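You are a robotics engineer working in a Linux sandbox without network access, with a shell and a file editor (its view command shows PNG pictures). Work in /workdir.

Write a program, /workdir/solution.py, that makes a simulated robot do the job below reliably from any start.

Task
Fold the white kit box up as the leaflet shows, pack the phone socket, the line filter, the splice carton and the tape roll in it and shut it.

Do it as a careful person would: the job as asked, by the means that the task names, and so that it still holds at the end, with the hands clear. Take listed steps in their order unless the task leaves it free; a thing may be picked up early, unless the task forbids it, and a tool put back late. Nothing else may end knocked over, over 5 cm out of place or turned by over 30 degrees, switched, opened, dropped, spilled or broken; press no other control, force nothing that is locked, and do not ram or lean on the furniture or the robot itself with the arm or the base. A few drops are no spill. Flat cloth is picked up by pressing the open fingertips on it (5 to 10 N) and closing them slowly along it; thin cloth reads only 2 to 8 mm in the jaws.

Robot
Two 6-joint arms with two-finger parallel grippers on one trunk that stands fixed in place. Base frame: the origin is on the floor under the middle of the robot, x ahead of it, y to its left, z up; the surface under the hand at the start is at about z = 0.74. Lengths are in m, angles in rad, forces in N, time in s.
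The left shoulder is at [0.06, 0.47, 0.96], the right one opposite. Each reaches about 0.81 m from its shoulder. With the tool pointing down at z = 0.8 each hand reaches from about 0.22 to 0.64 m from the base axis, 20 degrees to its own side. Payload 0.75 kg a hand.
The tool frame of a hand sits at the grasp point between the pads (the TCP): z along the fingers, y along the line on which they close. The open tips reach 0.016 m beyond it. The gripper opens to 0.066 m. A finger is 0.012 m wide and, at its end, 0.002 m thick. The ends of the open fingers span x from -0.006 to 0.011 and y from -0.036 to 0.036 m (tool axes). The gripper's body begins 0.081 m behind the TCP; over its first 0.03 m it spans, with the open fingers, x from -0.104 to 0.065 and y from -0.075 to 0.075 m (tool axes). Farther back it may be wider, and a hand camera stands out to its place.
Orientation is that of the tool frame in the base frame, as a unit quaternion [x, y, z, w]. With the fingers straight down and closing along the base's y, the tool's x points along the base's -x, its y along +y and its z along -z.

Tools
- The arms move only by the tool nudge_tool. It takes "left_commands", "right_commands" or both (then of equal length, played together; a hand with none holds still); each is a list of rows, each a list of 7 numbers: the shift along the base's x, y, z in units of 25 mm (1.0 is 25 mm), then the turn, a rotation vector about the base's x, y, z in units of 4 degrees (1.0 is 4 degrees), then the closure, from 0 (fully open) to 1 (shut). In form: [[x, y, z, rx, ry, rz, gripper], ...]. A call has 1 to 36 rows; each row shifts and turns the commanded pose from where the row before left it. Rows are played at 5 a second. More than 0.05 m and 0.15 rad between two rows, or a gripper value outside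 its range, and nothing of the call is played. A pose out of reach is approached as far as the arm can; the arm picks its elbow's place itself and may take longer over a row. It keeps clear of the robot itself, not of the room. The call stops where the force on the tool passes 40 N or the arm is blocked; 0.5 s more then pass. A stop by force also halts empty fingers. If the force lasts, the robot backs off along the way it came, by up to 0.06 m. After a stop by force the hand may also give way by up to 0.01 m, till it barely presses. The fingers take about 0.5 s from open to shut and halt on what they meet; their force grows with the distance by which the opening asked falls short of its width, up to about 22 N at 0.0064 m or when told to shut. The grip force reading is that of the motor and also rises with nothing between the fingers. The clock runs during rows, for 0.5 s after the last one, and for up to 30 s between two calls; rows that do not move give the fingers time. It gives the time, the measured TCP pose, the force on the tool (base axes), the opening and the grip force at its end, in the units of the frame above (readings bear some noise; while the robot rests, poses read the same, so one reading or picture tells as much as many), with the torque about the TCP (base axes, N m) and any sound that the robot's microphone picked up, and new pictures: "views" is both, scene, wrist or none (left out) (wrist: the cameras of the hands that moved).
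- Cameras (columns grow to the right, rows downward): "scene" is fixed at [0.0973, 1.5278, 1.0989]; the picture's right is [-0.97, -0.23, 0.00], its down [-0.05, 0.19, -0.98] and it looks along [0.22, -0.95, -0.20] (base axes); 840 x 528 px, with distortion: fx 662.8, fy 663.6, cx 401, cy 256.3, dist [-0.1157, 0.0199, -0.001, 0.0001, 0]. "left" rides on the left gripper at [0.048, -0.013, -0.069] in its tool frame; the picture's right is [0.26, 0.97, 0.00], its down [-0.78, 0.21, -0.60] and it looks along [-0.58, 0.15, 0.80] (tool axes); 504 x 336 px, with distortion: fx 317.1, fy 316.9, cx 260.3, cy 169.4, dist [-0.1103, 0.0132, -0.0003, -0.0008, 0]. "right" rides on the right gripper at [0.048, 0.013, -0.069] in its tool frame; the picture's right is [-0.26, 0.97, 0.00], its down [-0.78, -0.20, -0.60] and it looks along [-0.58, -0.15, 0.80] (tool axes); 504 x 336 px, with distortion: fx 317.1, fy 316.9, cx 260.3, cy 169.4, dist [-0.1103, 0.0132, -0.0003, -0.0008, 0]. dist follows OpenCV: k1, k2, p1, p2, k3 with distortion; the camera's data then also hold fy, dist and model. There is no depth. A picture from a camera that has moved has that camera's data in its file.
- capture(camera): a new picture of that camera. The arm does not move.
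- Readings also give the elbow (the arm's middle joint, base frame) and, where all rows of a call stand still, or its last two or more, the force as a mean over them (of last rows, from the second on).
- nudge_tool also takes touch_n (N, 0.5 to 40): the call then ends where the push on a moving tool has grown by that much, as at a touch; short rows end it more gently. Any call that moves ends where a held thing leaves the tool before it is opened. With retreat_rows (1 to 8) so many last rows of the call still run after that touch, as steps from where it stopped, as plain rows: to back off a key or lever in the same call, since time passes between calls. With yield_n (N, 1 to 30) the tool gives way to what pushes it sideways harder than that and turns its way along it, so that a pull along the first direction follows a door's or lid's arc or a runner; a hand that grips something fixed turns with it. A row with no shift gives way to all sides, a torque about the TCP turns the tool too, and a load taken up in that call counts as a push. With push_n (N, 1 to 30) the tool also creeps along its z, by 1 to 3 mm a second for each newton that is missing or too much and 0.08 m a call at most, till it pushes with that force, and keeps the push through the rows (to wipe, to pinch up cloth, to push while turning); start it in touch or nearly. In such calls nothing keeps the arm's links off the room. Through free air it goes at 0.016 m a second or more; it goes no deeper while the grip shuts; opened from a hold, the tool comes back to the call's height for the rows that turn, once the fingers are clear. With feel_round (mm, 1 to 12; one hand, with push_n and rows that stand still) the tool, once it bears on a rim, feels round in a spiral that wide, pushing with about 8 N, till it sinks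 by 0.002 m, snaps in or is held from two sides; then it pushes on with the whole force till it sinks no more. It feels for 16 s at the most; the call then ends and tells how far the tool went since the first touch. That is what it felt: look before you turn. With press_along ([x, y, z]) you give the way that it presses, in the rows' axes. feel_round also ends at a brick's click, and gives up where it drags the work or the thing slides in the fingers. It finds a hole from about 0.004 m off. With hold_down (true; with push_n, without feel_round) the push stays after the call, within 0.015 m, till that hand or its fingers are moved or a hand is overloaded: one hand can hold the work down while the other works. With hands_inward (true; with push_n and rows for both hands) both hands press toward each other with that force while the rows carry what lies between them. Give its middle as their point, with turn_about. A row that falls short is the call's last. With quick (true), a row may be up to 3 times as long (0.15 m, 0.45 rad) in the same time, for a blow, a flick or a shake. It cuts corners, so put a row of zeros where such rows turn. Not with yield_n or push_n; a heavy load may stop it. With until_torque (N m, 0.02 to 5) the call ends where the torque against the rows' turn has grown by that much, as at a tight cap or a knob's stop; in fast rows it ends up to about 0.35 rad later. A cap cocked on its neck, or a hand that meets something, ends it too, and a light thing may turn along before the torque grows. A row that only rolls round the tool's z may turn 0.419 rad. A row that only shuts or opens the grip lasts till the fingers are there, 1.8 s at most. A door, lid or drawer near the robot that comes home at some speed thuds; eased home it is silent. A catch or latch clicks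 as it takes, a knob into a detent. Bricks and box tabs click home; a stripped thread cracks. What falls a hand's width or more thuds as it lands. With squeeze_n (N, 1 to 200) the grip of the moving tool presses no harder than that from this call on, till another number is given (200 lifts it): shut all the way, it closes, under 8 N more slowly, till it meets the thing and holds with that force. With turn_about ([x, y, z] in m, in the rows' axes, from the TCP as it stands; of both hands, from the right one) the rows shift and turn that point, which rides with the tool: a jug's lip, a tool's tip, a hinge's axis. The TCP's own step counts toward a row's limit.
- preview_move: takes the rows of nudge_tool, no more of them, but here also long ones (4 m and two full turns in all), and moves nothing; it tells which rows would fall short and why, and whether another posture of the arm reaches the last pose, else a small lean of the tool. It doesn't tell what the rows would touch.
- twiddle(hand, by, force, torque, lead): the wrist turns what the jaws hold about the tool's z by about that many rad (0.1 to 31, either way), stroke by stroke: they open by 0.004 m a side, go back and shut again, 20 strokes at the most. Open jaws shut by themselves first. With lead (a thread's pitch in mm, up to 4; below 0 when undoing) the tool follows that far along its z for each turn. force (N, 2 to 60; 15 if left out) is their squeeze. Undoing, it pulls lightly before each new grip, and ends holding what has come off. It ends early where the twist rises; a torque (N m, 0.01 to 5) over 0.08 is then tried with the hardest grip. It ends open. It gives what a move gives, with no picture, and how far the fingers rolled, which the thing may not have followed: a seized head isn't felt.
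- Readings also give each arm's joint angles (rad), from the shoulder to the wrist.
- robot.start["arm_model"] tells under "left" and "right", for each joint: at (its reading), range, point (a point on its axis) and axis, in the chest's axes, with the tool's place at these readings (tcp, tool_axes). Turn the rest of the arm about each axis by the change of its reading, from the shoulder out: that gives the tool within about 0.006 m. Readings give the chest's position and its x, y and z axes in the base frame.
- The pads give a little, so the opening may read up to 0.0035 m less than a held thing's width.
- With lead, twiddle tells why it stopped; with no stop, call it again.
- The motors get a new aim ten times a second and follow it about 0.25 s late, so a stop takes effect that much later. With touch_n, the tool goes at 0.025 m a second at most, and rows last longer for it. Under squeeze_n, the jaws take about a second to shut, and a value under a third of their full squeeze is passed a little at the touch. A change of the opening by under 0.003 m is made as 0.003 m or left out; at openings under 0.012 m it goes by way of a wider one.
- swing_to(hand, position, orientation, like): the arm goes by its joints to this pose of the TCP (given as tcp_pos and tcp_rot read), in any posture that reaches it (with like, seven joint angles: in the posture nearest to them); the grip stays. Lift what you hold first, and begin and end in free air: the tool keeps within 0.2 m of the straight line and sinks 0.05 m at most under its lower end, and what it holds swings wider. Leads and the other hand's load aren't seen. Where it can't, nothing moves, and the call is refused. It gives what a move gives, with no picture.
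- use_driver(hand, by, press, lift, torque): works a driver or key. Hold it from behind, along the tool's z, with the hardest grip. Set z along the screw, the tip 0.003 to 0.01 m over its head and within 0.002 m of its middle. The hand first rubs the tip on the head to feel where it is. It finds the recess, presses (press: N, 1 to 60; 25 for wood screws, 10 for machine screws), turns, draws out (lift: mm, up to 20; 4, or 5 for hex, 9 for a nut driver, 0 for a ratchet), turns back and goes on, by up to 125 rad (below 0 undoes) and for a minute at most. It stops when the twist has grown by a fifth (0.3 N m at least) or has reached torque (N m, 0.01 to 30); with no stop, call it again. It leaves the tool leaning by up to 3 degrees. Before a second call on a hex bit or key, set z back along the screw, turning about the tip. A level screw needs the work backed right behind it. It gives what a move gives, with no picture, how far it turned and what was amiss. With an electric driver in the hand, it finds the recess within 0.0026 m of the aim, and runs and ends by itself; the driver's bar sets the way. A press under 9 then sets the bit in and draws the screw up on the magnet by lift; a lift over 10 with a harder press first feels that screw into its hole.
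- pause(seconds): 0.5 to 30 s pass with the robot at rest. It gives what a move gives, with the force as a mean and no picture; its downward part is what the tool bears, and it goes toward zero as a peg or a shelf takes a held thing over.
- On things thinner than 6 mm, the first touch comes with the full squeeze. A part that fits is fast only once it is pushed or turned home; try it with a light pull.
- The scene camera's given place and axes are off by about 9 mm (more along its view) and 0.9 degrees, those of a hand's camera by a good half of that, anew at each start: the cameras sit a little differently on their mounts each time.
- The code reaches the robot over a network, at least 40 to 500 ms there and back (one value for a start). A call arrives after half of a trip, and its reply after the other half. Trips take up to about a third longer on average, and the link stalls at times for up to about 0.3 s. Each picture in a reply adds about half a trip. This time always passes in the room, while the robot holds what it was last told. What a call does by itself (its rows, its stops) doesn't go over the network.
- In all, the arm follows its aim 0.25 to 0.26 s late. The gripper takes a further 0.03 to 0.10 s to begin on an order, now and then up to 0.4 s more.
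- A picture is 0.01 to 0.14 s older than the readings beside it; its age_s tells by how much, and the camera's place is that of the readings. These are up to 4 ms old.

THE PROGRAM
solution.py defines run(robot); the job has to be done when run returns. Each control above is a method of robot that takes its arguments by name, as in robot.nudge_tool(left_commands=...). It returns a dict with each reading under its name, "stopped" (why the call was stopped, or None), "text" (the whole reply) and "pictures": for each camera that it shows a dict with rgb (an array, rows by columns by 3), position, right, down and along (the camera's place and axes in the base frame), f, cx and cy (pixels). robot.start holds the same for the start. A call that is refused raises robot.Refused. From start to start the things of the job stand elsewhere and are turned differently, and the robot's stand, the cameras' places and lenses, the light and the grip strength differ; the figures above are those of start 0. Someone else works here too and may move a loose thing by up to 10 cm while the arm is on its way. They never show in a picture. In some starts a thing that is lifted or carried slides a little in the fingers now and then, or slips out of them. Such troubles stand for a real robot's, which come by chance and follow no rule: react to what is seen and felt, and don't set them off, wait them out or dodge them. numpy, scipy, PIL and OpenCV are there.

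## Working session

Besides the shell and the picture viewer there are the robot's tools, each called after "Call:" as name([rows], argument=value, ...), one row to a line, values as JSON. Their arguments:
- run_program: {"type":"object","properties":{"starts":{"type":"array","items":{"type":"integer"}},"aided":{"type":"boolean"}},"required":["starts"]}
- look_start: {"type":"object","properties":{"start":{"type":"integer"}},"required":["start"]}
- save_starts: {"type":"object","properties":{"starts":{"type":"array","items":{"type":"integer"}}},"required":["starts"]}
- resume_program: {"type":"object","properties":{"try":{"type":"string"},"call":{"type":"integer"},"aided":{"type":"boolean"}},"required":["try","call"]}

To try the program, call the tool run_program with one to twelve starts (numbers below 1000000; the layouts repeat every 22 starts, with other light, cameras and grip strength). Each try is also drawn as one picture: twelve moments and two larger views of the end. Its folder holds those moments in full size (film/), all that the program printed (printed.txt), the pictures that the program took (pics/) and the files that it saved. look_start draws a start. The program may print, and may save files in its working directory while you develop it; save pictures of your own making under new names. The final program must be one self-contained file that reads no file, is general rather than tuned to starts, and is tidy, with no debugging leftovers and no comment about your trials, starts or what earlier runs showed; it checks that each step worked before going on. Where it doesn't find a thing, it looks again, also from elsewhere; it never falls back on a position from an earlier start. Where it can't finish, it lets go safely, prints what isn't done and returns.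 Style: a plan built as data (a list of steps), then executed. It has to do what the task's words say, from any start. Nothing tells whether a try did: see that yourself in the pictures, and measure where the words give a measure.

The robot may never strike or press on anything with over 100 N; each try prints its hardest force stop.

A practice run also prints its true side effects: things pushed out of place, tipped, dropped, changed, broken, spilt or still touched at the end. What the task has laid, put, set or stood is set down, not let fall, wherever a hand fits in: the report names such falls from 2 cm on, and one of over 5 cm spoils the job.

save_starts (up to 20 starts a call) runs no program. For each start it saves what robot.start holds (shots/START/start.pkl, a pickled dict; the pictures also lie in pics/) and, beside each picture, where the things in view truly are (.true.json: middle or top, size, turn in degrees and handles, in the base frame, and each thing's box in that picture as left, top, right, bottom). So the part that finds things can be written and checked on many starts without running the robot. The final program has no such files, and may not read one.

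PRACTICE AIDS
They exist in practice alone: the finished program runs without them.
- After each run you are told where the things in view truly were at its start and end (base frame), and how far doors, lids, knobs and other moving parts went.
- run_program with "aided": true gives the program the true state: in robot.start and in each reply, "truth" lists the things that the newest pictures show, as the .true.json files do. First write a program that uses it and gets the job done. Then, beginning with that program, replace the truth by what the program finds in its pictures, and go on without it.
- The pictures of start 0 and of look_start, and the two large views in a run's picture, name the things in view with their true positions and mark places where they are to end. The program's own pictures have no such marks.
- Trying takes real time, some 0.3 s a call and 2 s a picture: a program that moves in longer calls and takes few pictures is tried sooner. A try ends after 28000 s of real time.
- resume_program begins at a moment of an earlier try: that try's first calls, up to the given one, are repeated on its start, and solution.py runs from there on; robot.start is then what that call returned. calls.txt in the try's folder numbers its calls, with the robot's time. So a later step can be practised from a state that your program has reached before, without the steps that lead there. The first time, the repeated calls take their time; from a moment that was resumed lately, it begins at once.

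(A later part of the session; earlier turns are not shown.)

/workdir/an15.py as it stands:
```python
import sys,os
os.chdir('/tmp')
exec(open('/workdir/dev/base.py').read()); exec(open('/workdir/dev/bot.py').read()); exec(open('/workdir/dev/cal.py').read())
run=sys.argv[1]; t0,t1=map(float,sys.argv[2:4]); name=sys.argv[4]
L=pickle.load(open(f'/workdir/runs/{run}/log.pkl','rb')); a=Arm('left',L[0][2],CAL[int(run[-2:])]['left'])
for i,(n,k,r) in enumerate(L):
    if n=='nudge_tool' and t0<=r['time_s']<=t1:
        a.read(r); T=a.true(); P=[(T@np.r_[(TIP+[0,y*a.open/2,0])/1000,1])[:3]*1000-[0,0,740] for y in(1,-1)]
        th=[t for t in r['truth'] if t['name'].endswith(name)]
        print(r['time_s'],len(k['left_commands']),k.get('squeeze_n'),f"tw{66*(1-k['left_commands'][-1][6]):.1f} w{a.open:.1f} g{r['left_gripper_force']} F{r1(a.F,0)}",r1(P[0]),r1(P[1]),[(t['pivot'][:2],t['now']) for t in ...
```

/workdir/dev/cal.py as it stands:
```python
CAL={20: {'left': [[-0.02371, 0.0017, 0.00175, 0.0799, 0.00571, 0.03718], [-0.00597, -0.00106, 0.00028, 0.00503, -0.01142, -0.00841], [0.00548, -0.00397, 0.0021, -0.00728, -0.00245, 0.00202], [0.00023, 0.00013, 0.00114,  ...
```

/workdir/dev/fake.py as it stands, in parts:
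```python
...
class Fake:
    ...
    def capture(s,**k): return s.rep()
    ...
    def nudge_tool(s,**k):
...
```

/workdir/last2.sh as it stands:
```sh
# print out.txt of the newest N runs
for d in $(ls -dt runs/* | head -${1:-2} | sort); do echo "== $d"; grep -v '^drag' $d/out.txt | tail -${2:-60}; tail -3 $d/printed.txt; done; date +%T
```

Call:
resume_program(try="018_start14", call=10, aided=true)

```text
start 14: the program ran to its end; ended at 157 s after 69 calls; force stops 0; side effects: none; picture: runs/028_start14/film.png
truly, at the start (base frame, m): white kit box middle [0.421, 0.092, 0.741], turned 6.0 degrees; phone socket middle [0.322, -0.235, 0.752], turned -99.0 degrees; white kit box inside top [0.421, 0.093, 0.742], turned 6.0 degrees; line filter middle [0.441, -0.206, 0.751], turned -88.0 degrees; splice carton middle [0.549, -0.219, 0.752], turned -80.0 degrees; tape roll middle [0.652, -0.23, 0.749], turned -173.0 degrees; white kit box inner wall middle [0.44, -0.084, 0.741], turned to -0.0 degrees (shut 90.0, open 0.0); white kit box left side middle [0.304, 0.079, 0.741], turned to 0.0 degrees (shut 90.0, open 0.0); white kit box wall top middle [0.437, -0.057, 0.741], turned to -0.0 degrees (shut 90.0, open 0.0); white kit box left front ear middle [0.318, -0.041, 0.741], turned to -0.0 degrees (shut 90.0, open 0.0); white kit box front wall middle [0.434, -0.028, 0.741], turned to -0.0 degrees (shut 90.0, open 0.0); white kit box left back ear middle [0.292, 0.199, 0.741], turned to 0.0 degrees (shut 90.0, open 0.0); white kit box back wall middle [0.408, 0.212, 0.741], turned to -0.0 degrees (shut 90.0, open 0.0); white kit box right front ear middle [0.55, -0.017, 0.741], turned to -0.0 degrees (shut 90.0, open 0.0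); white kit box left lid wing middle [0.287, 0.32, 0.741], turned to 0.0 degrees (shut 90.0, open 0.0); white kit box right side middle [0.537, 0.104, 0.741], turned to 0.0 degrees (shut 90.0, open 0.0)
truly, at the end (base frame, m): white kit box middle [0.43, 0.25, 0.741], turned 5.0 degrees; phone socket middle [0.322, -0.235, 0.752], turned -99.0 degrees; white kit box inside top [0.43, 0.251, 0.742], turned 5.0 degrees; line filter middle [0.441, -0.206, 0.751], turned -88.0 degrees; splice carton middle [0.549, -0.219, 0.752], turned -80.0 degrees; tape roll middle [0.652, -0.23, 0.749], turned -173.0 degrees; white kit box right lid wing middle [0.513, 0.5, 0.75], turned to 26.1 degrees (shut 90.0, open 0.0); white kit box right back ear middle [0.535, 0.38, 0.741], turned to 0.1 degrees (shut 90.0, open 0.0); white kit box lid middle [0.407, 0.486, 0.741], turned to 0.0 degrees (shut 90.0, open 0.0); white kit box lid flap middle [0.397, 0.599, 0.741], turned to 0.6 degrees (shut 90.0, open 0.0); white kit box back wall middle [0.419, 0.37, 0.741], turned to -0.0 degrees (shut 90.0, open 0.0); white kit box left lid wing middle [0.299, 0.48, 0.741], turned to 0.5 degrees (shut 90.0, open 0.0); white kit box right side middle [0.547, 0.261, 0.741], turned to 0.6 degrees (shut 90.0, open 0.0); white kit box left back ear middle [0.302, 0.358, 0.741], turned to 0.0 degrees (shut 90.0, open 0.0); white kit box left side middle [0.314, 0.238, 0.741], turned to 0.1 degrees (shut 90.0, open 0.0); white kit box right front ear middle [0.558, 0.14, 0.741], turned to 0.2 degrees (shut 90.0, open 0.0)
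truly, parts that move: white kit box inner wall turns from 90 (shut) to 0 (open) degrees: -0 at the start, -0 to -0 on the way, 0 at the end; white kit box left side turns from 90 (shut) to 0 (open) degrees: 0 at the start, 0 to 0.3 on the way, 0.1 at the end; white kit box wall top turns from 90 (shut) to 0 (open) degrees: -0 at the start, -0 to -0 on the way, 0 at the end; white kit box left front ear turns from 90 (shut) to 0 (open) degrees: -0 at the start, -0 to 0.2 on the way, 0.2 at the end; white kit box front wall turns from 90 (shut) to 0 (open) degrees: -0 at the start, -0 to -0 on the way, 0 at the end; white kit box left back ear turns from 90 (shut) to 0 (open) degrees: 0 at the start, 0 to 0.2 on the way, 0 at the end; white kit box back wall turns from 90 (shut) to 0 (open) degrees: -0 at the start, -0.2 to -0 on the way, -0 at the end; white kit box right front ear turns from 90 (shut) to 0 (open) degrees: -0 at the start, -0 to 0.2 on the way, 0.2 at the end
```

Call:
resume_program(try="018_start14", call=10, aided=true)

```text
start 14: the program ran to its end; ended at 141 s after 75 calls; force stops 0; side effects: none; picture: runs/029_start14/film.png
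truly, at the start (base frame, m): white kit box middle [0.421, 0.092, 0.741], turned 6.0 degrees; phone socket middle [0.322, -0.235, 0.752], turned -99.0 degrees; white kit box inside top [0.421, 0.093, 0.742], turned 6.0 degrees; line filter middle [0.441, -0.206, 0.751], turned -88.0 degrees; splice carton middle [0.549, -0.219, 0.752], turned -80.0 degrees; tape roll middle [0.652, -0.23, 0.749], turned -173.0 degrees; white kit box inner wall middle [0.44, -0.084, 0.741], turned to -0.0 degrees (shut 90.0, open 0.0); white kit box left side middle [0.304, 0.079, 0.741], turned to 0.0 degrees (shut 90.0, open 0.0); white kit box wall top middle [0.437, -0.057, 0.741], turned to -0.0 degrees (shut 90.0, open 0.0); white kit box left front ear middle [0.318, -0.041, 0.741], turned to -0.0 degrees (shut 90.0, open 0.0); white kit box front wall middle [0.434, -0.028, 0.741], turned to -0.0 degrees (shut 90.0, open 0.0); white kit box left back ear middle [0.292, 0.199, 0.741], turned to 0.0 degrees (shut 90.0, open 0.0); white kit box back wall middle [0.408, 0.212, 0.741], turned to -0.0 degrees (shut 90.0, open 0.0); white kit box right front ear middle [0.55, -0.017, 0.741], turned to -0.0 degrees (shut 90.0, open 0.0); white kit box left lid wing middle [0.287, 0.32, 0.741], turned to 0.0 degrees (shut 90.0, open 0.0); white kit box right side middle [0.537, 0.104, 0.741], turned to 0.0 degrees (shut 90.0, open 0.0)
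truly, at the end (base frame, m): white kit box middle [0.447, 0.242, 0.741], turned 7.0 degrees; phone socket middle [0.322, -0.235, 0.752], turned -99.0 degrees; white kit box inside top [0.447, 0.243, 0.742], turned 7.0 degrees; line filter middle [0.441, -0.206, 0.751], turned -88.0 degrees; splice carton middle [0.549, -0.219, 0.752], turned -80.0 degrees; tape roll middle [0.652, -0.23, 0.749], turned -173.0 degrees; white kit box lid flap middle [0.408, 0.579, 0.76], turned to 60.5 degrees (shut 90.0, open 0.0); white kit box lid middle [0.42, 0.478, 0.741], turned to 0.0 degrees (shut 90.0, open 0.0); white kit box right lid wing middle [0.527, 0.494, 0.741], turned to 0.4 degrees (shut 90.0, open 0.0); white kit box left lid wing middle [0.312, 0.469, 0.741], turned to 0.4 degrees (shut 90.0, open 0.0); white kit box back wall middle [0.433, 0.362, 0.741], turned to -0.0 degrees (shut 90.0, open 0.0); white kit box right back ear middle [0.549, 0.374, 0.741], turned to 0.2 degrees (shut 90.0, open 0.0); white kit box left back ear middle [0.317, 0.348, 0.741], turned to 0.1 degrees (shut 90.0, open 0.0); white kit box right side middle [0.564, 0.255, 0.741], turned to 0.2 degrees (shut 90.0, open 0.0); white kit box left side middle [0.331, 0.228, 0.741], turned to 0.2 degrees (shut 90.0, open 0.0); white kit box inner wall middle [0.467, 0.066, 0.741], turned to 0.0 degrees (shut 90.0, open 0.0)
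truly, parts that move: white kit box inner wall turns from 90 (shut) to 0 (open) degrees: -0 at the start, -0 to -0 on the way, 0 at the end; white kit box left side turns from 90 (shut) to 0 (open) degrees: 0 at the start, 0 to 0.3 on the way, 0.2 at the end; white kit box wall top turns from 90 (shut) to 0 (open) degrees: -0 at the start, -0 to -0 on the way, 0 at the end; white kit box left front ear turns from 90 (shut) to 0 (open) degrees: -0 at the start, -0 to 0.2 on the way, 0.2 at the end; white kit box front wall turns from 90 (shut) to 0 (open) degrees: -0 at the start, -0 to -0 on the way, 0 at the end; white kit box left back ear turns from 90 (shut) to 0 (open) degrees: 0 at the start, 0 to 0.2 on the way, 0.1 at the end; white kit box back wall turns from 90 (shut) to 0 (open) degrees: -0 at the start, -0.3 to -0 on the way, -0 at the end; white kit box right front ear turns from 90 (shut) to 0 (open) degrees: -0 at the start, -0 to 0.2 on the way, 0.2 at the end
```

```bash
cd /workdir && sh last2.sh 2 60
```

```text
== runs/028_start14
28 09:30:06
16
# right lid wing 0.21 1 20 16
  close th0.7 d17.8/17.8 w62.5 g5.6 F14 t40
  roll held False x62 th0.1 d18.2/18.3 w53.8 g0.0 F11 t42
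  back r1 th0.2 d17.8/17.9 w66.0 g0.0 F11 t45
  close th1.5 d13.5/10.7 w57.8 g7.5 F12 t50
  roll held True x57 th2.5 d13.4/12.3 w52.6 g0.1 F13 t52
  roll held False x48 th2.5 d13.6/13.0 w40.8 g0.0 F21 t56
  back r1 th2.4 d14.5/14.4 w65.9 g0.1 F12 t60
  close th2.6 d18.2/18.2 w63.0 g3.3 F17 t65
  roll held True x62 th23.0 d16.9/16.9 w60.0 g3.3 F14 t68
  roll held False x53 th9.4 d16.9/16.3 w45.0 g0.0 F21 t71
  back r3 th7.6 d30.2/19.0 w65.8 g0.0 F11 t76
  close th0.2 d23.3/15.8 w53.0 g2.0 F14 t81
  roll held False x50 th6.8 d23.1/15.0 w41.3 g0.1 F23 t85
  back r9 th6.7 d30.3/14.1 w65.8 g0.0 F11 t90
  close th8.4 d14.8/14.8 w58.8 g7.1 F12 t95
  roll held False x53 th14.4 d5.9/13.5 w45.2 g0.1 F21 t99
  back r8 th10.9 d20.2/14.2 w66.0 g0.2 F12 t103
  close th11.0 d19.0/18.4 w62.7 g2.7 F14 t109
   ! ['stopped in row 17 (left hand): the held thing left the tool; the commanded pose is now the measured one']
  roll held False x53 th53.3 d1.5/15.9 w43.8 g0.1 F2 t114
  back r12 th25.8 d-1.9/12.8 w65.7 g0.1 F11 t118
  close th27.5 d21.2/21.2 w60.0 g5.0 F12 t124
  roll held False x45 th68.8 d0.4/21.1 w38.0 g2.9 F18 t129
  back r27 th28.9 d4.3/19.6 w66.0 g0.1 F11 t134
  over w9.7 th49.2 d-13.8/13.9 w20.2 g29.2 F26 t154
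  up th26.1 d-12.7/13.7 w65.6 g0.1 F5 t157
09:33:22
== runs/029_start14
29 09:33:52
16
# lid flap 0.28 1 0 14
  close th0.4 d18.6/18.6 w62.7 g6.7 F16 t41
  roll held False x62 th0.1 d17.4/16.7 w53.2 g0.1 F7 t44
  back r1 th0.1 d19.6/19.1 w66.0 g0.1 F6 t47
  close th0.1 d13.7/11.3 w58.2 g3.7 F18 t51
  roll held False x58 th0.3 d12.1/9.8 w50.6 g0.1 F7 t54
  back r1 th0.4 d14.8/12.9 w65.9 g0.0 F5 t56
  close th0.6 d16.6/16.4 w60.7 g12.2 F17 t62
  roll held False x60 th0.7 d14.7/14.1 w51.8 g0.2 F8 t65
  back r1 th0.7 d15.5/14.7 w65.6 g0.1 F6 t67
  close th0.7 d16.8/16.6 w60.8 g3.9 F17 t73
  roll held False x60 th0.5 d14.4/14.2 w52.8 g0.1 F6 t75
  back r2 th0.5 d17.2/16.6 w66.0 g0.1 F7 t78
  close th0.5 d14.6/12.4 w60.6 g3.1 F17 t82
  roll held False x60 th2.5 d11.2/9.3 w53.4 g0.0 F8 t85
  back r2 th2.4 d14.0/11.6 w66.0 g0.0 F5 t88
  close th2.4 d18.8/18.8 w62.9 g7.0 F20 t94
  roll held True x62 th22.6 d18.3/18.3 w61.1 g3.7 F6 t96
  roll held True x54 th59.5 d11.7/11.9 w49.9 g6.9 F28 t99
   ! ['stopped in row 5 (left hand): the held thing left the tool; the commanded pose is now the measured one']
  back r30 th28.1 d9.2/20.2 w66.0 g0.2 F6 t102
  close th28.1 d23.7/23.7 w61.6 g4.7 F23 t108
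  roll held False x42 th107.2 d19.7/19.2 w31.9 g0.2 F25 t112
  back r29 th57.3 d22.2/24.3 w65.8 g0.0 F5 t115
  over w12.8 th156.3 d35.8/35.0 w17.0 g27.5 F14 t123
  up th84.7 d29.3/30.0 w65.6 g0.0 F4 t126
in t129 l[-1.5, 316.0, 0.6] e[-1.5, -2.0, 0.6] w0.0 F[-4, -1, 16] g23.2 | box 0,0,1 yaw-0 tilt0 FL79
back15 t130 l[-1.1, 316.1, 0.4] e[-1.1, -5.9, 0.4] w0.0 F[-10, -4, 18] g23.2 | box 0,0,1 yaw-0 tilt0 FL62
rest t131 l[-1.0, 316.1, 0.4] e[-1.0, -1.9, 0.4] w0.0 F[5, 1, 3] g22.9 | box 0,0,1 yaw-0 tilt0 FL66
back30 t133 l[-0.9, 316.4, 0.6] e[-0.9, -5.6, 0.6] w0.0 F[-11, -4, 18] g23.6 | box 0,0,1 yaw-0 tilt0 FL45
rest t135 l[-0.4, 316.2, 0.7] e[-0.4, -1.8, 0.7] w0.0 F[6, 1, 2] g23.2 | box 0,0,1 yaw-0 tilt0 FL66
back42 t137 l[-1.4, 315.5, 0.5] e[-1.4, -6.5, 0.5] w0.0 F[-10, -5, 19] g23.3 | box -1,-0,1 yaw1 tilt0 FL30
rest t139 l[-0.5, 316.0, 0.5] e[-0.5, -2.0, 0.5] w0.0 F[6, 0, 3] g23.5 | box 0,0,1 yaw1 tilt0 FL60
off t141 l[2.6, 317.1, 78.8] e[2.6, -0.9, -1.2] w0.0 F[0, -1, -4] g22.8 | box 0,0,1 yaw1 tilt0 FL60
09:37:26
09:37:43
```

```bash
cd /workdir && cat dev/e11.py; for r in 019 023 025 026; do echo == $r; cut -c1-130 runs/${r}_start14/out.txt | head -24; done; python3 an15.py 029_start14 36 60 'lid flap' | cut -c1-150
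```

```text
def first(g,h,name,H,o,L,sg,N=14,S=4,gapmm=3,dmax=16,ph0=-2):
    a=g.a[h]; fresh(g); r=ang(g,name); H=np.array(H,float); d=min(66-L-gapmm,dmax); w0=d+L+gapmm
    def Q(ph,w,up=0,out=0): return g.P(H-o*(d-out)+UPV*(up+.3),tilt(o,ph,sg),low(w,sg))
    g.go(h,(Q(ph0,w0,50),w0),Q(ph0,w0,6),squeeze_n=200); g.settle(h)
    g.go(h,(Q(ph0,w0),w0,None,2),(None,None,[0,0,-N],2))
    say(name,f'N{N} S{S} d{d:.1f} L+d {L+d:.1f}')
    def sh(t):
        fresh(g); A=g.where(h,low(a.open,sg)); O=g.where(h,low(-a.open,sg)); th=ang(g,name)
        say(f"  {t} th{th} w{a.open:.1f} g{g.last[h+'_gripper_force']} anch d{-(A-H)@o:.1f} z{A[2]:.1f} out r{(O-H)@o:.1f} z{O[2]:.1f} edge z{L*sind(th):.1f} diff{L*sind(th)-O[2]:.1f} {g.lost}")
    B=g.B.copy()
    g.go(h,(Q(ph0,w0-gapmm),w0-12,None,2),(None,None,None,1),squeeze_n=S); sh('shut')
    g.note(g.r.pause(seconds=2)); sh('wait')
    for ph in (2,5,5,9,13,18,25):
        th=ph+np.degrees(np.arcsin(np.clip((d*sind(ph))/L,0,1))); g.B=B
        g.go(h,(Q(ph,gap(d,L,th,ph)),30,None,1)); sh(f'ph{ph}')
        if a.open<L: break
    g.B=B; g.go(h,(None,66,None,1),squeeze_n=200); g.go(h,(None,None,[0,0,0],1),(Q(ph,66,4),66,None,1),Q(0,66,60))
    say('  rest',ang(g,name))
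PAN={'right side':([91,10,0],EX,52,1),'right lid wing':([87.5,255,0],EX,45.1,1),'left side':([-91,10,0],-EX,52,-1),'left lid wing':([-87.5,255,0],-EX,45.1,-1),'lid flap':([0,328.7,0],EY,44.7,1)}
def main(robot):
    g=Rig(robot,CAL[14]); fresh(g); h='left'
    g.swing(h,g.P([0,30,90],R0))
    for (n,p),V in zip(PAN.items(),[dict(S=2),dict(S=2),dict(S=8),dict(S=8),dict(S=16,N=18)]): first(g,h,n,*p,**V)
== 019
right side N14 S2 d11.0 L+d 63.0
  shut th1.0 w58.8 g5.4 anch d7.6 z-0.1 out r51.2 z-1.6 edge z0.9 diff2.5 False
  wait th0.9 w56.0 g4.5 anch d4.6 z-0.2 out r51.4 z-1.8 edge z0.8 diff2.6 False
  ph2 th4.5 w56.0 g3.9 anch d4.6 z-0.0 out r51.4 z1.5 edge z4.1 diff2.5 False
  ph5 th8.0 w55.9 g3.9 anch d4.2 z0.2 out r51.5 z4.7 edge z7.2 diff2.5 False
  ph5 th8.0 w55.9 g3.0 anch d4.2 z0.2 out r51.5 z4.7 edge z7.2 diff2.5 False
  ph9 th12.0 w55.8 g2.9 anch d4.1 z0.5 out r51.1 z8.6 edge z10.8 diff2.2 False
  ph13 th16.1 w55.5 g2.2 anch d4.0 z0.5 out r50.2 z12.3 edge z14.4 diff2.1 False
  ph18 th2.8 w54.0 g0.0 anch d4.7 z0.8 out r47.0 z16.4 edge z2.5 diff-13.9 False
  ph25 th2.8 w37.6 g0.0 anch d4.3 z1.1 out r30.1 z16.3 edge z2.5 diff-13.7 False
  rest 2.9
right lid wing N14 S2 d16.0 L+d 61.1
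  shut th0.5 w59.3 g7.3 anch d15.3 z0.1 out r44.0 z-1.6 edge z0.4 diff2.0 False
  wait th1.0 w53.0 g6.4 anch d10.4 z-0.0 out r42.6 z-1.4 edge z0.8 diff2.2 False
  ph2 th5.6 w50.9 g9.9 anch d5.6 z0.3 out r45.3 z2.1 edge z4.4 diff2.3 False
  ph5 th7.0 w48.2 g3.7 anch d2.9 z0.3 out r45.1 z4.1 edge z5.5 diff1.4 False
  ph5 th7.3 w48.2 g4.0 anch d3.0 z0.3 out r45.0 z4.2 edge z5.7 diff1.5 False
  ph9 th0.0 w46.5 g0.1 anch d4.0 z0.6 out r42.1 z7.3 edge z0.0 diff-7.3 False
  ph13 th0.1 w30.8 g0.0 anch d2.8 z0.3 out r27.4 z6.3 edge z0.1 diff-6.3 False
  rest 0.1
left side N14 S8 d11.0 L+d 63.0
  shut th0.2 w58.8 g6.7 anch d5.5 z0.7 out r53.3 z-0.9 edge z0.2 diff1.1 False
  wait th0.2 w58.7 g6.4 anch d5.4 z0.7 out r53.3 z-0.9 edge z0.2 diff1.1 False
  ph2 th4.3 w56.4 g8.9 anch d5.6 z0.7 out r50.7 z2.9 edge z3.9 diff1.0 False
== 023
# right lid wing 0.18 1 12
  right lid wing window th6.7 d14.9 t41 l[102.8, 259.9, 3.1] e[0.9, 0.2, 0.2] w60.7 F[11, 0, 5] g5.3 | box 0,1,1 yaw-1 tilt0 RW7
  rolled d12.8 t46 l[84.9, 258.9, 11.9] e[-5.8, -0.8, -8.6] w29.5 F[4, 1, 15] g0.0 | box 0,1,1 yaw-1 tilt0 RW6
  up d14.4 t52 l[105.8, 260.9, 72.0] e[0.9, 1.1, 0.7] w65.5 F[-11, 1, 1] g0.0 | box -3,1,1 yaw-1 tilt0 RW6
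# left side 0.22 -1 0
  left side window th5.8 d7.4 t64 l[-113.1, 10.6, 2.6] e[-1.7, 0.6, 0.7] w59.2 F[-8, 6, 18] g4.7 | box 0,0,1 yaw0 tilt0 LS6
  rolled d8.6 t67 l[-102.1, 10.2, 20.8] e[1.8, 0.2, 0.4] w55.1 F[-14, 9, 25] g6.3 | box -0,-1,1 yaw0 tilt0 LS53
  shut d9.9 t70 l[-81.4, 9.6, 1.7] e[3.5, -0.4, 0.4] w0.7 F[-12, 7, 23] g0.0 | box 2,-1,1 yaw0 tilt0 LS22
  up d8.7 t75 l[-115.3, 10.3, 72.1] e[1.5, 0.3, 1.8] w66.0 F[7, -5, -4] g0.1 | box 5,-2,1 yaw0 tilt0 LS22
# left lid wing 0.22 -1 0
   ! ['stops so far: 1, the hardest at 40 N', 'stopped in row 3 (left hand): the force on the tool passed its limit at 40 N (the r
_n=S); w=a.open; d=np.clip(w-L*cosd(r),2,d); sh(f'{name} window th{ang(g,name)}')
    ~~~~^^^^^^^^^^^^^^^^^^^^^^^^^^^^^^^^^^^^^^^^^^^^^^^^^^^^^^^^^^^^^^^^^^^^^^^^^^^^^^^^^^^^^^^^^^^^^^^^^
  File "solution.py", line 203, in go
    def go(s,h,*way,step=20,turn=0.1,**kw): return s.play({h:s.path(h,way,step,turn)},**kw)
                                                   ~~~~~~^^^^^^^^^^^^^^^^^^^^^^^^^^^^^^^^^^
  File "solution.py", line 200, in play
    raise Unreach(str(x))
<run_path>.Unreach: ['stops so far: 1, the hardest at 40 N', 'stopped in row 3 (left hand): the force on the tool passed its limit

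== 025
# right lid wing 0.18 1 12 16
  close th0.0 d10.6 w55.3 g6.1 F19 t40
  roll th2.6 d8.8 w44.4 g0.0 F20 t46
  back r0 th2.9 d8.7 w66.0 g0.0 F25 t51
  close th2.6 d6.8 w51.5 g0.1 F24 t54
  roll th46.1 d-1.2 w41.9 g0.2 F23 t59
  back r0 th18.0 d0.1 w66.0 g0.1 F27 t65
  close th17.9 d-1.7 w50.7 g0.1 F27 t67
  roll th17.9 d-0.5 w41.1 g0.1 F23 t73
  back r0 th17.9 d-0.3 w66.0 g1.6 F26 t78
  close th17.9 d2.2 w52.1 g0.1 F28 t80
  roll th17.9 d0.2 w40.1 g0.1 F21 t86
  back r0 th17.9 d-0.2 w66.0 g0.5 F26 t91
  close th17.9 d1.1 w50.0 g0.1 F28 t94
  roll th54.8 d-0.1 w41.9 g0.3 F25 t100
  back r0 th24.5 d0.2 w65.7 g0.1 F27 t105
  close th23.2 d-1.7 w50.4 g0.0 F30 t108
   ! ['stopped in row 25 (left hand): the held thing left the tool; the commanded pose is now the measured one']
  roll th49.5 d-0.5 w42.1 g2.7 F1 t114
up t120 l[112.8, 259.9, 78.8] e[6.3, 0.1, 7.3] w65.7 F[-10, 1, 1] g0.0 | box -1,-3,1 yaw3 tilt0 RW25 FL1
# left side 0.22 -1 0 14
  close th0.1 d4.1 w56.2 g3.9 F11 t132
  roll th49.0 d2.6 w52.1 g5.9 F30 t136
  back r21 th19.4 d2.8 w66.0 g0.0 F8 t139
== 026
# right lid wing 0.18 1 12 16
  close th-0.2 d10.3/9.5 w53.1 g0.1 F23 t39
  roll held False x51 th0.2 d4.9/7.5 w38.8 g0.1 F21 t44
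  back r1 th0.2 d-0.2/4.7 w66.0 g0.1 F5 t49
  close th0.2 d10.9/15.7 w58.1 g8.0 F22 t55
  roll held False x53 th0.8 d6.5/15.8 w42.9 g0.0 F22 t60
  back r2 th0.6 d7.8/13.0 w65.8 g0.1 F6 t65
  close th0.7 d8.8/14.0 w56.6 g0.2 F20 t72
  roll held False x52 th8.0 d0.6/13.8 w43.3 g0.1 F24 t77
  back r3 th6.8 d2.4/12.2 w66.0 g0.0 F5 t82
  close th6.2 d4.6/14.4 w54.9 g1.2 F23 t87
  roll held False x51 th13.1 d-12.2/11.7 w40.0 g0.0 F20 t92
  back r4 th10.0 d-12.7/11.1 w65.7 g0.0 F5 t97
  close th10.0 d-7.4/15.5 w55.4 g0.0 F25 t103
  roll held False x51 th50.7 d-16.8/11.7 w42.0 g2.9 F21 t109
  back r5 th16.7 d-19.7/11.0 w66.0 g0.0 F6 t114
  close th16.7 d-10.6/15.7 w53.1 g0.1 F29 t119
  roll held False x50 th63.7 d-22.8/9.0 w40.3 g4.7 F21 t125
   ! ['stopped in row 4 (left hand): the held thing left the tool; the commanded pose is now the measured one']
  back r6 th23.1 d-25.4/1.6 w66.0 g0.1 F5 t131
  over w14.7 th21.9 d16.1/46.9 w15.7 g0.0 F14 t142
  up th21.9 d5.8/36.6 w65.7 g0.0 F4 t146
push t150 l[92.7, 252.8, 38.9] e[0.7, -2.2, 0.9] w0.0 F[9, -1, -4] g25.6 | box 0,0,1 yaw0 tilt0 RW22
push t152 l[84.5, 252.3, 39.7] e[0.5, -2.7, 1.7] w0.0 F[10, 0, -5] g26.1 | box 0,0,1 yaw0 tilt0 RW22
36.1 5 200 tw65.8 w66.0 g0.0 F[1.0, 0.0, 3.0] [417.9, 624.4, 0.2] [423.7, 558.7, 1.8] [([0.422, 0.577], 0.0)]
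37.3 2 None tw65.8 w66.0 g0.0 F[-1.0, -1.0, -5.0] [420.9, 624.6, 2.2] [426.4, 558.9, 4.1] [([0.422, 0.577], 0.0)]
38.3 2 None tw65.8 w66.0 g0.1 F[7.0, 2.0, -4.0] [418.6, 623.9, 2.6] [424.0, 558.1, 4.5] [([0.422, 0.577], 0.0)]
39.6 3 None tw65.8 w66.0 g0.0 F[3.0, 0.0, 22.0] [418.6, 624.4, -1.7] [424.2, 558.6, 0.0] [([0.422, 0.577], 0.4)]
41.4 4 5 tw55.8 w62.7 g6.7 F[4.0, 2.0, 16.0] [418.6, 620.9, -1.2] [424.0, 558.4, 0.6] [([0.422, 0.577], 0.4)]
44.1 8 6 tw54.1 w53.2 g0.1 F[6.0, 1.0, 2.0] [417.3, 611.8, 12.6] [421.7, 560.1, 1.0] [([0.421, 0.578], 0.1)]
45.7 5 None tw50.2 w50.0 g0.1 F[-1.0, -1.0, -5.0] [420.7, 609.4, 4.2] [424.8, 559.6, 3.5] [([0.42, 0.577], 0.1)]
46.7 2 200 tw66.0 w66.0 g0.1 F[-1.0, -1.0, -6.0] [421.2, 624.0, 10.3] [426.6, 558.2, 9.6] [([0.42, 0.577], 0.1)]
47.6 2 200 tw65.8 w66.0 g0.0 F[-6.0, -2.0, 3.0] [418.3, 624.7, 4.3] [424.1, 559.0, 6.5] [([0.42, 0.577], 0.1)]
48.6 2 None tw65.8 w66.0 g0.1 F[1.0, 1.0, 2.0] [415.6, 624.5, 1.4] [421.4, 558.8, 3.9] [([0.42, 0.577], 0.1)]
49.8 3 None tw65.8 w65.7 g0.0 F[2.0, -1.0, 22.0] [415.3, 624.4, -1.9] [421.2, 559.0, 0.6] [([0.42, 0.577], 0.1)]
51.1 4 5 tw55.8 w58.2 g3.7 F[3.0, 3.0, 17.0] [415.0, 623.8, -1.5] [420.3, 565.9, 0.3] [([0.42, 0.58], 0.1)]
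53.9 8 6 tw49.8 w50.6 g0.1 F[6.0, 2.0, 3.0] [414.7, 616.4, 11.9] [419.6, 567.3, 0.8] [([0.419, 0.579], 0.3)]
55.5 5 None tw47.6 w47.6 g0.0 F[-2.0, -2.0, -4.0] [417.0, 614.4, 2.2] [421.2, 567.0, 1.4] [([0.419, 0.579], 0.4)]
56.5 2 200 tw66.0 w65.9 g0.0 F[-2.0, -1.0, -5.0] [416.5, 630.1, 7.0] [422.2, 564.5, 6.2] [([0.419, 0.579], 0.4)]
57.5 2 200 tw65.8 w65.9 g0.1 F[-6.0, -2.0, 3.0] [416.0, 627.1, 3.7] [421.9, 561.5, 4.9] [([0.419, 0.579], 0.4)]
58.4 2 None tw65.8 w65.9 g0.0 F[2.0, 1.0, 2.0] [412.2, 625.6, 1.0] [418.2, 559.9, 2.4] [([0.419, 0.579], 0.4)]
59.4 2 None tw65.8 w65.9 g0.1 F[-1.0, -2.0, -4.0] [417.2, 628.3, 5.4] [423.7, 562.7, 6.8] [([0.419, 0.579], 0.4)]
```

```bash
cd /workdir
cat > solution.py <<'E'
import time,os
def run(robot):
    t=time.time(); f=open('out.txt','w'); print(time.strftime('%X'),os.cpu_count(),file=f)
    for i in range(3): robot.nudge_tool(left_commands=[[0,0,.1*(-1)**k,0,0,0,0] for k in range(36)])
    t1=time.time(); robot.capture(camera='left'); robot.capture(camera='scene'); t2=time.time()
    print(time.strftime('%X'),round(t1-t,1),round(t2-t1,1),file=f)
E
cat cal.py; sed -n 1,65p vis1.py | cut -c1-260; cat vis0.py; cat dev/e2.py
```

```text
exec(open('vis1.py').read())
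FL=np.array([[[8.11,2.16,15.26],[16.07,19.76,-25]],[[8.11,0,15.26],[-1.64,0,15.26]],[[-1.64,0,15.26],[-16.43,4.04,-25]]])
src=open('an9.py').read(); exec(src[src.index('def pts'):src.index('E=np.zeros')].replace('I=pts(L,0)','I=pts(FL,0)'))
CAL={}
for run,st in(('005_start20',20),('005_start14',14)):
    log=pickle.load(open(f'runs/{run}/log.pkl','rb')); out=pickle.load(open(f'fit_{run}.pkl','rb')); CAL[st]={}
    for h in('left','right'):
        D=[]
        for hh,i,B,T,(X,m,n) in out:
            if hh!=h: continue
            r=log[i][2]; p=r['pictures'][h]; M=tcp(r,h); Xc=np.linalg.inv(M)@camT(p)
            E=np.linalg.inv(M)@T@np.linalg.inv(Xc)
            if np.linalg.norm(E[:3,3])>0.024 or len(X)<50: continue
            D.append((p,ik(h,M,joints(r,h)),X,m,n,Xc))
        Xc=D[0][-1].copy(); Xc[:3,3]=np.mean([d[-1][:3,3] for d in D],0); Xc[:3,:3]=Rot.from_matrix([d[-1][:3,:3] for d in D]).mean().as_matrix()
        p=D[3][0]; e=np.zeros(6)
        for rng in(30,15,6,3,2):
            i,m,n=meas(p,dT(e)@Xc,FL,0.033,rng)
            ff=lambda e:np.r_[((proj(p,dT(e)@Xc,P3(FL,0.033,i)[0])-m)*n).sum(1),e*40]
            e=least_squares(ff,e,loss='soft_l1',f_scale=rng/4).x
        def f(x):
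            P=x.reshape(4,6); o=[ff(P[1])]
            for p,q,X,m,n,_ in D:
                T=dT(P[2])@fk(h,q+P[0])@dT(P[3])@dT(P[1])@Xc
                o.append(((proj(p,T,X)-m)*n).sum(1)*0.4)
            o.append(x*np.repeat([10,10,20,500],6)); return np.concatenate(o)
        s=least_squares(f,np.zeros(24),loss='soft_l1',f_scale=0.3); P=s.x.reshape(4,6); print(st,h,np.median(abs(s.fun)),'\n',P*1000)
        CAL[st][h]=np.round(P,5).tolist()
        for n,k,r in log:
            if h+'_commands' in k and r[h+'_force'][2]>9 and r[h+'_force'][2]<15 and r[h+'_opening']<0.001:
                T=dT(P[2])@fk(h,ik(h,tcp(r,h),joints(r,h))+P[0])@dT(P[3])
                print('  tip z',[round((T@[x/1000,y/1000,0.01526,1])[2]*1000-740,1) for x in(8.1,-1.6) for y in(-2.1,2.1)])
open('dev/cal.py','w').write('CAL='+repr(CAL)+'\n')
exec(open('vis0.py').read())
from scipy.optimize import least_squares
from scipy import ndimage as ndi
HALF=np.array([[0,-202.1],[32.7,-202.1],[35,-204.1],[66.5,-204.1],[68.2,-202.1],[85.5,-202.1],[88.5,-150.8],[92.8,-152.5],[131.2,-152.5],[141.4,-132.6],[141.4,-92.1],[142.9,-90],[142.9,90.5],[141.5,92.1],[141.5,128.4],[131.5,148.4],[92.8,148.4],[89.5,151.2],[1
SLOT=np.array([32.5,68.5,-92.1,-89.1])
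def outline(H): return np.r_[H,H[-2:0:-1]*[-1,1]]
def samples(H,S,ds=4):
    O=outline(H); out=[]
    n=len(O)
    for i in range(n):
        a,b=O[i],O[(i+1)%n]; L=np.linalg.norm(b-a)
        if L<7: continue
        d=(b-a)/L; m=max(1,int((L-4)/ds))
        for t in (2+(np.arange(m)+.5)*(L-4)/m): out.append([*(a+d*t),d[1],-d[0],0,i,t/L])
    for s in(1,-1):
        for x in np.arange(S[0]+3,S[1]-2,3): out.append([s*x,(S[2]+S[3])/2,0,1,1,-1,0])
    return np.array(out)
def fingermask(rgb):
    g=cv2.GaussianBlur(rgb,(0,0),1).max(2)
    return cv2.dilate((g<85).astype(np.uint8),np.ones((9,9),np.uint8))>0
def white(rgb):
    f=cv2.GaussianBlur(rgb,(0,0),1).astype(np.float32)+1
    return (f[...,2]/f[...,0]>0.78)&(f.min(2)>80)
def coarse(p,T,B):
    q=dict(p); w=white(p['rgb']); fm=fingermask(p['rgb'])
    q['rgb']=np.dstack([(w&~fm)*255,(~w&~fm)*255,w*0]).astype(np.uint8)
    best=None
    ext=(-260,260,-320,490)
    tm=np.zeros((180,330),np.uint8); cv2.fillPoly(tm,[np.round(((outline(HALF)+[180,240])/2)[:,::-1]*16).astype(np.int32)],1,shift=4)
    t=tm.astype(np.float32)*1.0; ring=cv2.dilate(tm,np.ones((15,15),np.uint8))-tm; t=t-ring
    for a in np.arange(-6,6.1,1.5):
        B2=B@pose([0,0,0],Rz(a)); o=ortho(q,T,B2,0.5,ext).astype(np.float32)/255
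        s=cv2.matchTemplate(o[...,2]-o[...,1],t.astype(np.float32),cv2.TM_CCORR)
        _,m,_,l=cv2.minMaxLoc(s)
        if best is None or m>best[0]: best=(m,B2@pose([(l[1]*2-80)/1000,(l[0]*2-80)/1000,0],np.eye(3)))
    return B@np.linalg.inv(best[1])@T
def measure(p,T,B,Sm,rng,z=0.0):
    X=np.c_[Sm[:,:2]/1000,np.full(len(Sm),z)]@B[:3,:3].T+B[:3,3]; N=np.c_[Sm[:,2:4],np.zeros(len(Sm))]@B[:3,:3].T
    u=proj(p,T,X); d=proj(p,T,X+np.cross([0,0,1],N)*1e-3)-u; nn=proj(p,T,X+N*1e-3)-u
    n=np.c_[d[:,1],-d[:,0]]; n/=np.linalg.norm(n,axis=1)[:,None]+1e-9; n*=np.sign((n*nn).sum(1))[:,None]
    ts=np.arange(-rng-2,rng+2.01,0.5); Q=u[:,None]+n[:,None]*ts[None,:,None]
    if 'blue' not in p: p['blue']=cv2.GaussianBlur(p['rgb'][...,2].astype(np.float32),(0,0),0.7); p['fm']=fingermask(p['rgb']).astype(np.float32)
    v=cv2.remap(p['blue'],Q[...,0].astype(np.float32),Q[...,1].astype(np.float32),cv2.INTER_LINEAR,borderMode=cv2.BORDER_REPLICATE)
    g=np.where(Sm[:,4:5]==0,v[:,:-4]-v[:,4:],0)[:,2:-2]+np.where(Sm[:,4:5]==1,(v[:,:-8]+v[:,8:])/2-v[:,4:-4],0)
    i=np.clip(g.argmax(1),1,g.shape[1]-2); r=np.arange(len(g)); a,b,c=g[r,i-1],g[r,i],g[r,i+1]
    t=ts[4+i]+0.5*np.clip(0.5*(a-c)/(a-2*b+c-1e-6),-1,1)
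    m=u+n*t[:,None]; h,w=p['blue'].shape
    ok=(b>np.where(Sm[:,4]==0,22,12))&(b>=a)&(b>=c)&(m[:,0]>3)&(m[:,0]<w-4)&(m[:,1]>3)&(m[:,1]<h-4)&((X-T[:3,3])@T[:3,2]>0.03)
    ok&=cv2.remap(p['fm'],m[:,:1].astype(np.float32),m[:,1:].astype(np.float32),cv2.INTER_LINEAR)[:,0]==0
    return X[ok],m[ok],n[ok],ok
def dT(x): return pose(x[:3],rotv(x[3:6]))
def fit(p,T,B,Sm,rngs=(14,10,6,4,3,2)):
    T0=T
    for rng in rngs:
        X,m,n,ok=measure(p,T,B,Sm,rng)
        f=lambda x:np.r_[((proj(p,T@dT(x),X)-m)*n).sum(1),x[:3]*20,x[3:]*5]
        s=least_squares(f,np.zeros(6),loss='cauchy',f_scale=rng/4,x_scale=[1e-3]*3+[3e-3]*3); T=T@dT(s.x)
    r=s.fun[:-6]; J=s.jac
    return T,r,np.sqrt(np.diag(np.linalg.inv(J.T@J)))*0.5
def draw(p,T,B,H=None):
    im=cv2.resize(p['rgb'][:,:,::-1],None,fx=2,fy=2,interpolation=cv2.INTER_CUBIC)
    Sm=samples(HALF if H is None else H,SLOT); X=np.c_[Sm[:,:2]/1000,np.zeros(len(Sm))]@B[:3,:3].T+B[:3,3]
    for u in proj(p,T,X):
        if abs(u).max()<2000: cv2.circle(im,(int(u[0]*2+1),int(u[1]*2+1)),1,(0,0,255),-1)
    return im
exec(open('dev/base.py').read())
import cv2
np.set_printoptions(precision=2,suppress=True,linewidth=200)
def camT(p):
    R=np.array([p['right'],p['down'],p['along']]).T
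    U,_,V=np.linalg.svd(R); return pose(p['position'],U@V)
def proj(p,T,X):
    c=(X-T[:3,3])@T[:3,:3]; z=np.maximum(c[:,2],1e-3); x=c[:,0]/z; y=c[:,1]/z; k=p['dist']; r2=np.minimum(x*x+y*y,2.5)
    d=1+k[0]*r2+k[1]*r2*r2
    xd=x*d+2*k[2]*x*y+k[3]*(r2+2*x*x); yd=y*d+k[2]*(r2+2*y*y)+2*k[3]*x*y
    return np.c_[p['f']*xd+p['cx'],p['fy']*yd+p['cy']]
def ortho(p,T,B,s=2,ext=(-170,170,-230,400),z=0.0008):
    xs=np.arange(ext[0],ext[1],1/s); ys=np.arange(ext[2],ext[3],1/s)
    Y,X=np.meshgrid(ys,xs); P=np.c_[X.ravel()/1000,Y.ravel()/1000,np.full(X.size,z)]@B[:3,:3].T+B[:3,3]
    uv=proj(p,T,P).astype(np.float32)
    return cv2.remap(p['rgb'][:,:,::-1],uv[:,0].reshape(X.shape),uv[:,1].reshape(X.shape),cv2.INTER_CUBIC)
def ok(h,T):
    q=ik(h,T)
    return q is not None and (q>LIM[:,0]+.1).all() and (q<LIM[:,1]-.1).all() and q[2]>0.45
def main(robot):
    b=Bot(robot); rng=np.random.default_rng(1)
    box=[t for t in robot.start['truth'] if t['name']=='white kit box'][0]
    c=np.array(box['centre'])
    def swing(h,T):
        b.last=robot.swing_to(hand=h,position=list(T[:3,3]),orientation=list(Rot.from_matrix(T[:3,:3]).as_quat())); b.cmd[h]=T
    def jgo(h,T,**k):
        q0=ik(h,b.cmd[h]); q1=ik(h,T,q0); n=int(np.abs(q1-q0).max()/0.06)+2
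        b.play({h:[(fk(h,q0+(q1-q0)*i/n),b.grip[h]) for i in range(1,n+1)]+[(T,b.grip[h])]},**k)
    park={'left':pose([0.3,0.42,1.0],DOWN),'right':pose([0.3,-0.42,1.0],DOWN)}
    for h in park: swing(h,park[h])
    for h in park:
        Ts=[]
        while len(Ts)<20:
            p=np.array([rng.uniform(.28,.52),c[1]+rng.uniform(-.2,.25),rng.uniform(.82,1.02)])
            R=Rx(rng.uniform(-35,35))@Ry(rng.uniform(-15,30))@Rz(rng.uniform(-120,120))@DOWN
            T=pose(p,R); al=R@[-0.58,0,0.8]; cp=p+R@[0.048,0,-0.069]
            if al[2]>-0.6: continue
            g=cp+al*(0.74-cp[2])/al[2]-c
            if ok(h,T) and abs(ik(h,T)[5])<2.4 and abs(ik(h,T)[3])<1.3 and abs(g[0])<0.09 and -0.13<g[1]<0.2: Ts.append(T)
        Ts.sort(key=lambda T:ik(h,T)[5])
        for T in Ts:
            jgo(h,T,views='wrist')
        for p,R in [([0.36,0.0],Rx(-10*SIDE[h])@DOWN),([0.36,0.0],Rx(-35*SIDE[h])@Rz(90)@DOWN),([0.44,0.05*SIDE[h]+0.04],Rx(-25*SIDE[h])@Ry(-10)@Rz(-90)@DOWN)]:
            T=pose([*p,0.82],R)
            if not ok(h,T): print('skip'); continue
            jgo(h,T); b.go(h,pose([*p,0.79],R),g=1)
            for z in np.arange(0.775,0.735,-0.005):
                b.go(h,pose([*p,z],R),n=2,**(dict(views='wrist') if z<0.742 or z>0.77 else {})); b.show(h,'down')
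            b.go(h,pose([*p,0.82],R),g=0)
        jgo(h,park[h])
    # look at the left gripper with the right camera
    A=pose([0.38,0.06,0.93],DOWN); jgo('left',A)
    T=pose([0.38,-0.14,0.93],Rx(40)@Rz(90)@DOWN); jgo('right',T); robot.capture(camera='right')
    for a in (45,90):
        jgo('left',pose([0.38,0.06,0.93],Rz(a)@DOWN)); robot.capture(camera='right')
    b.go('left',b.cmd['left'],g=1,n=2); robot.capture(camera='right')
    for h in park:
        for g in(0,.3,.6,1): b.go(h,b.cmd[h],g=g,n=1,views='wrist')
```

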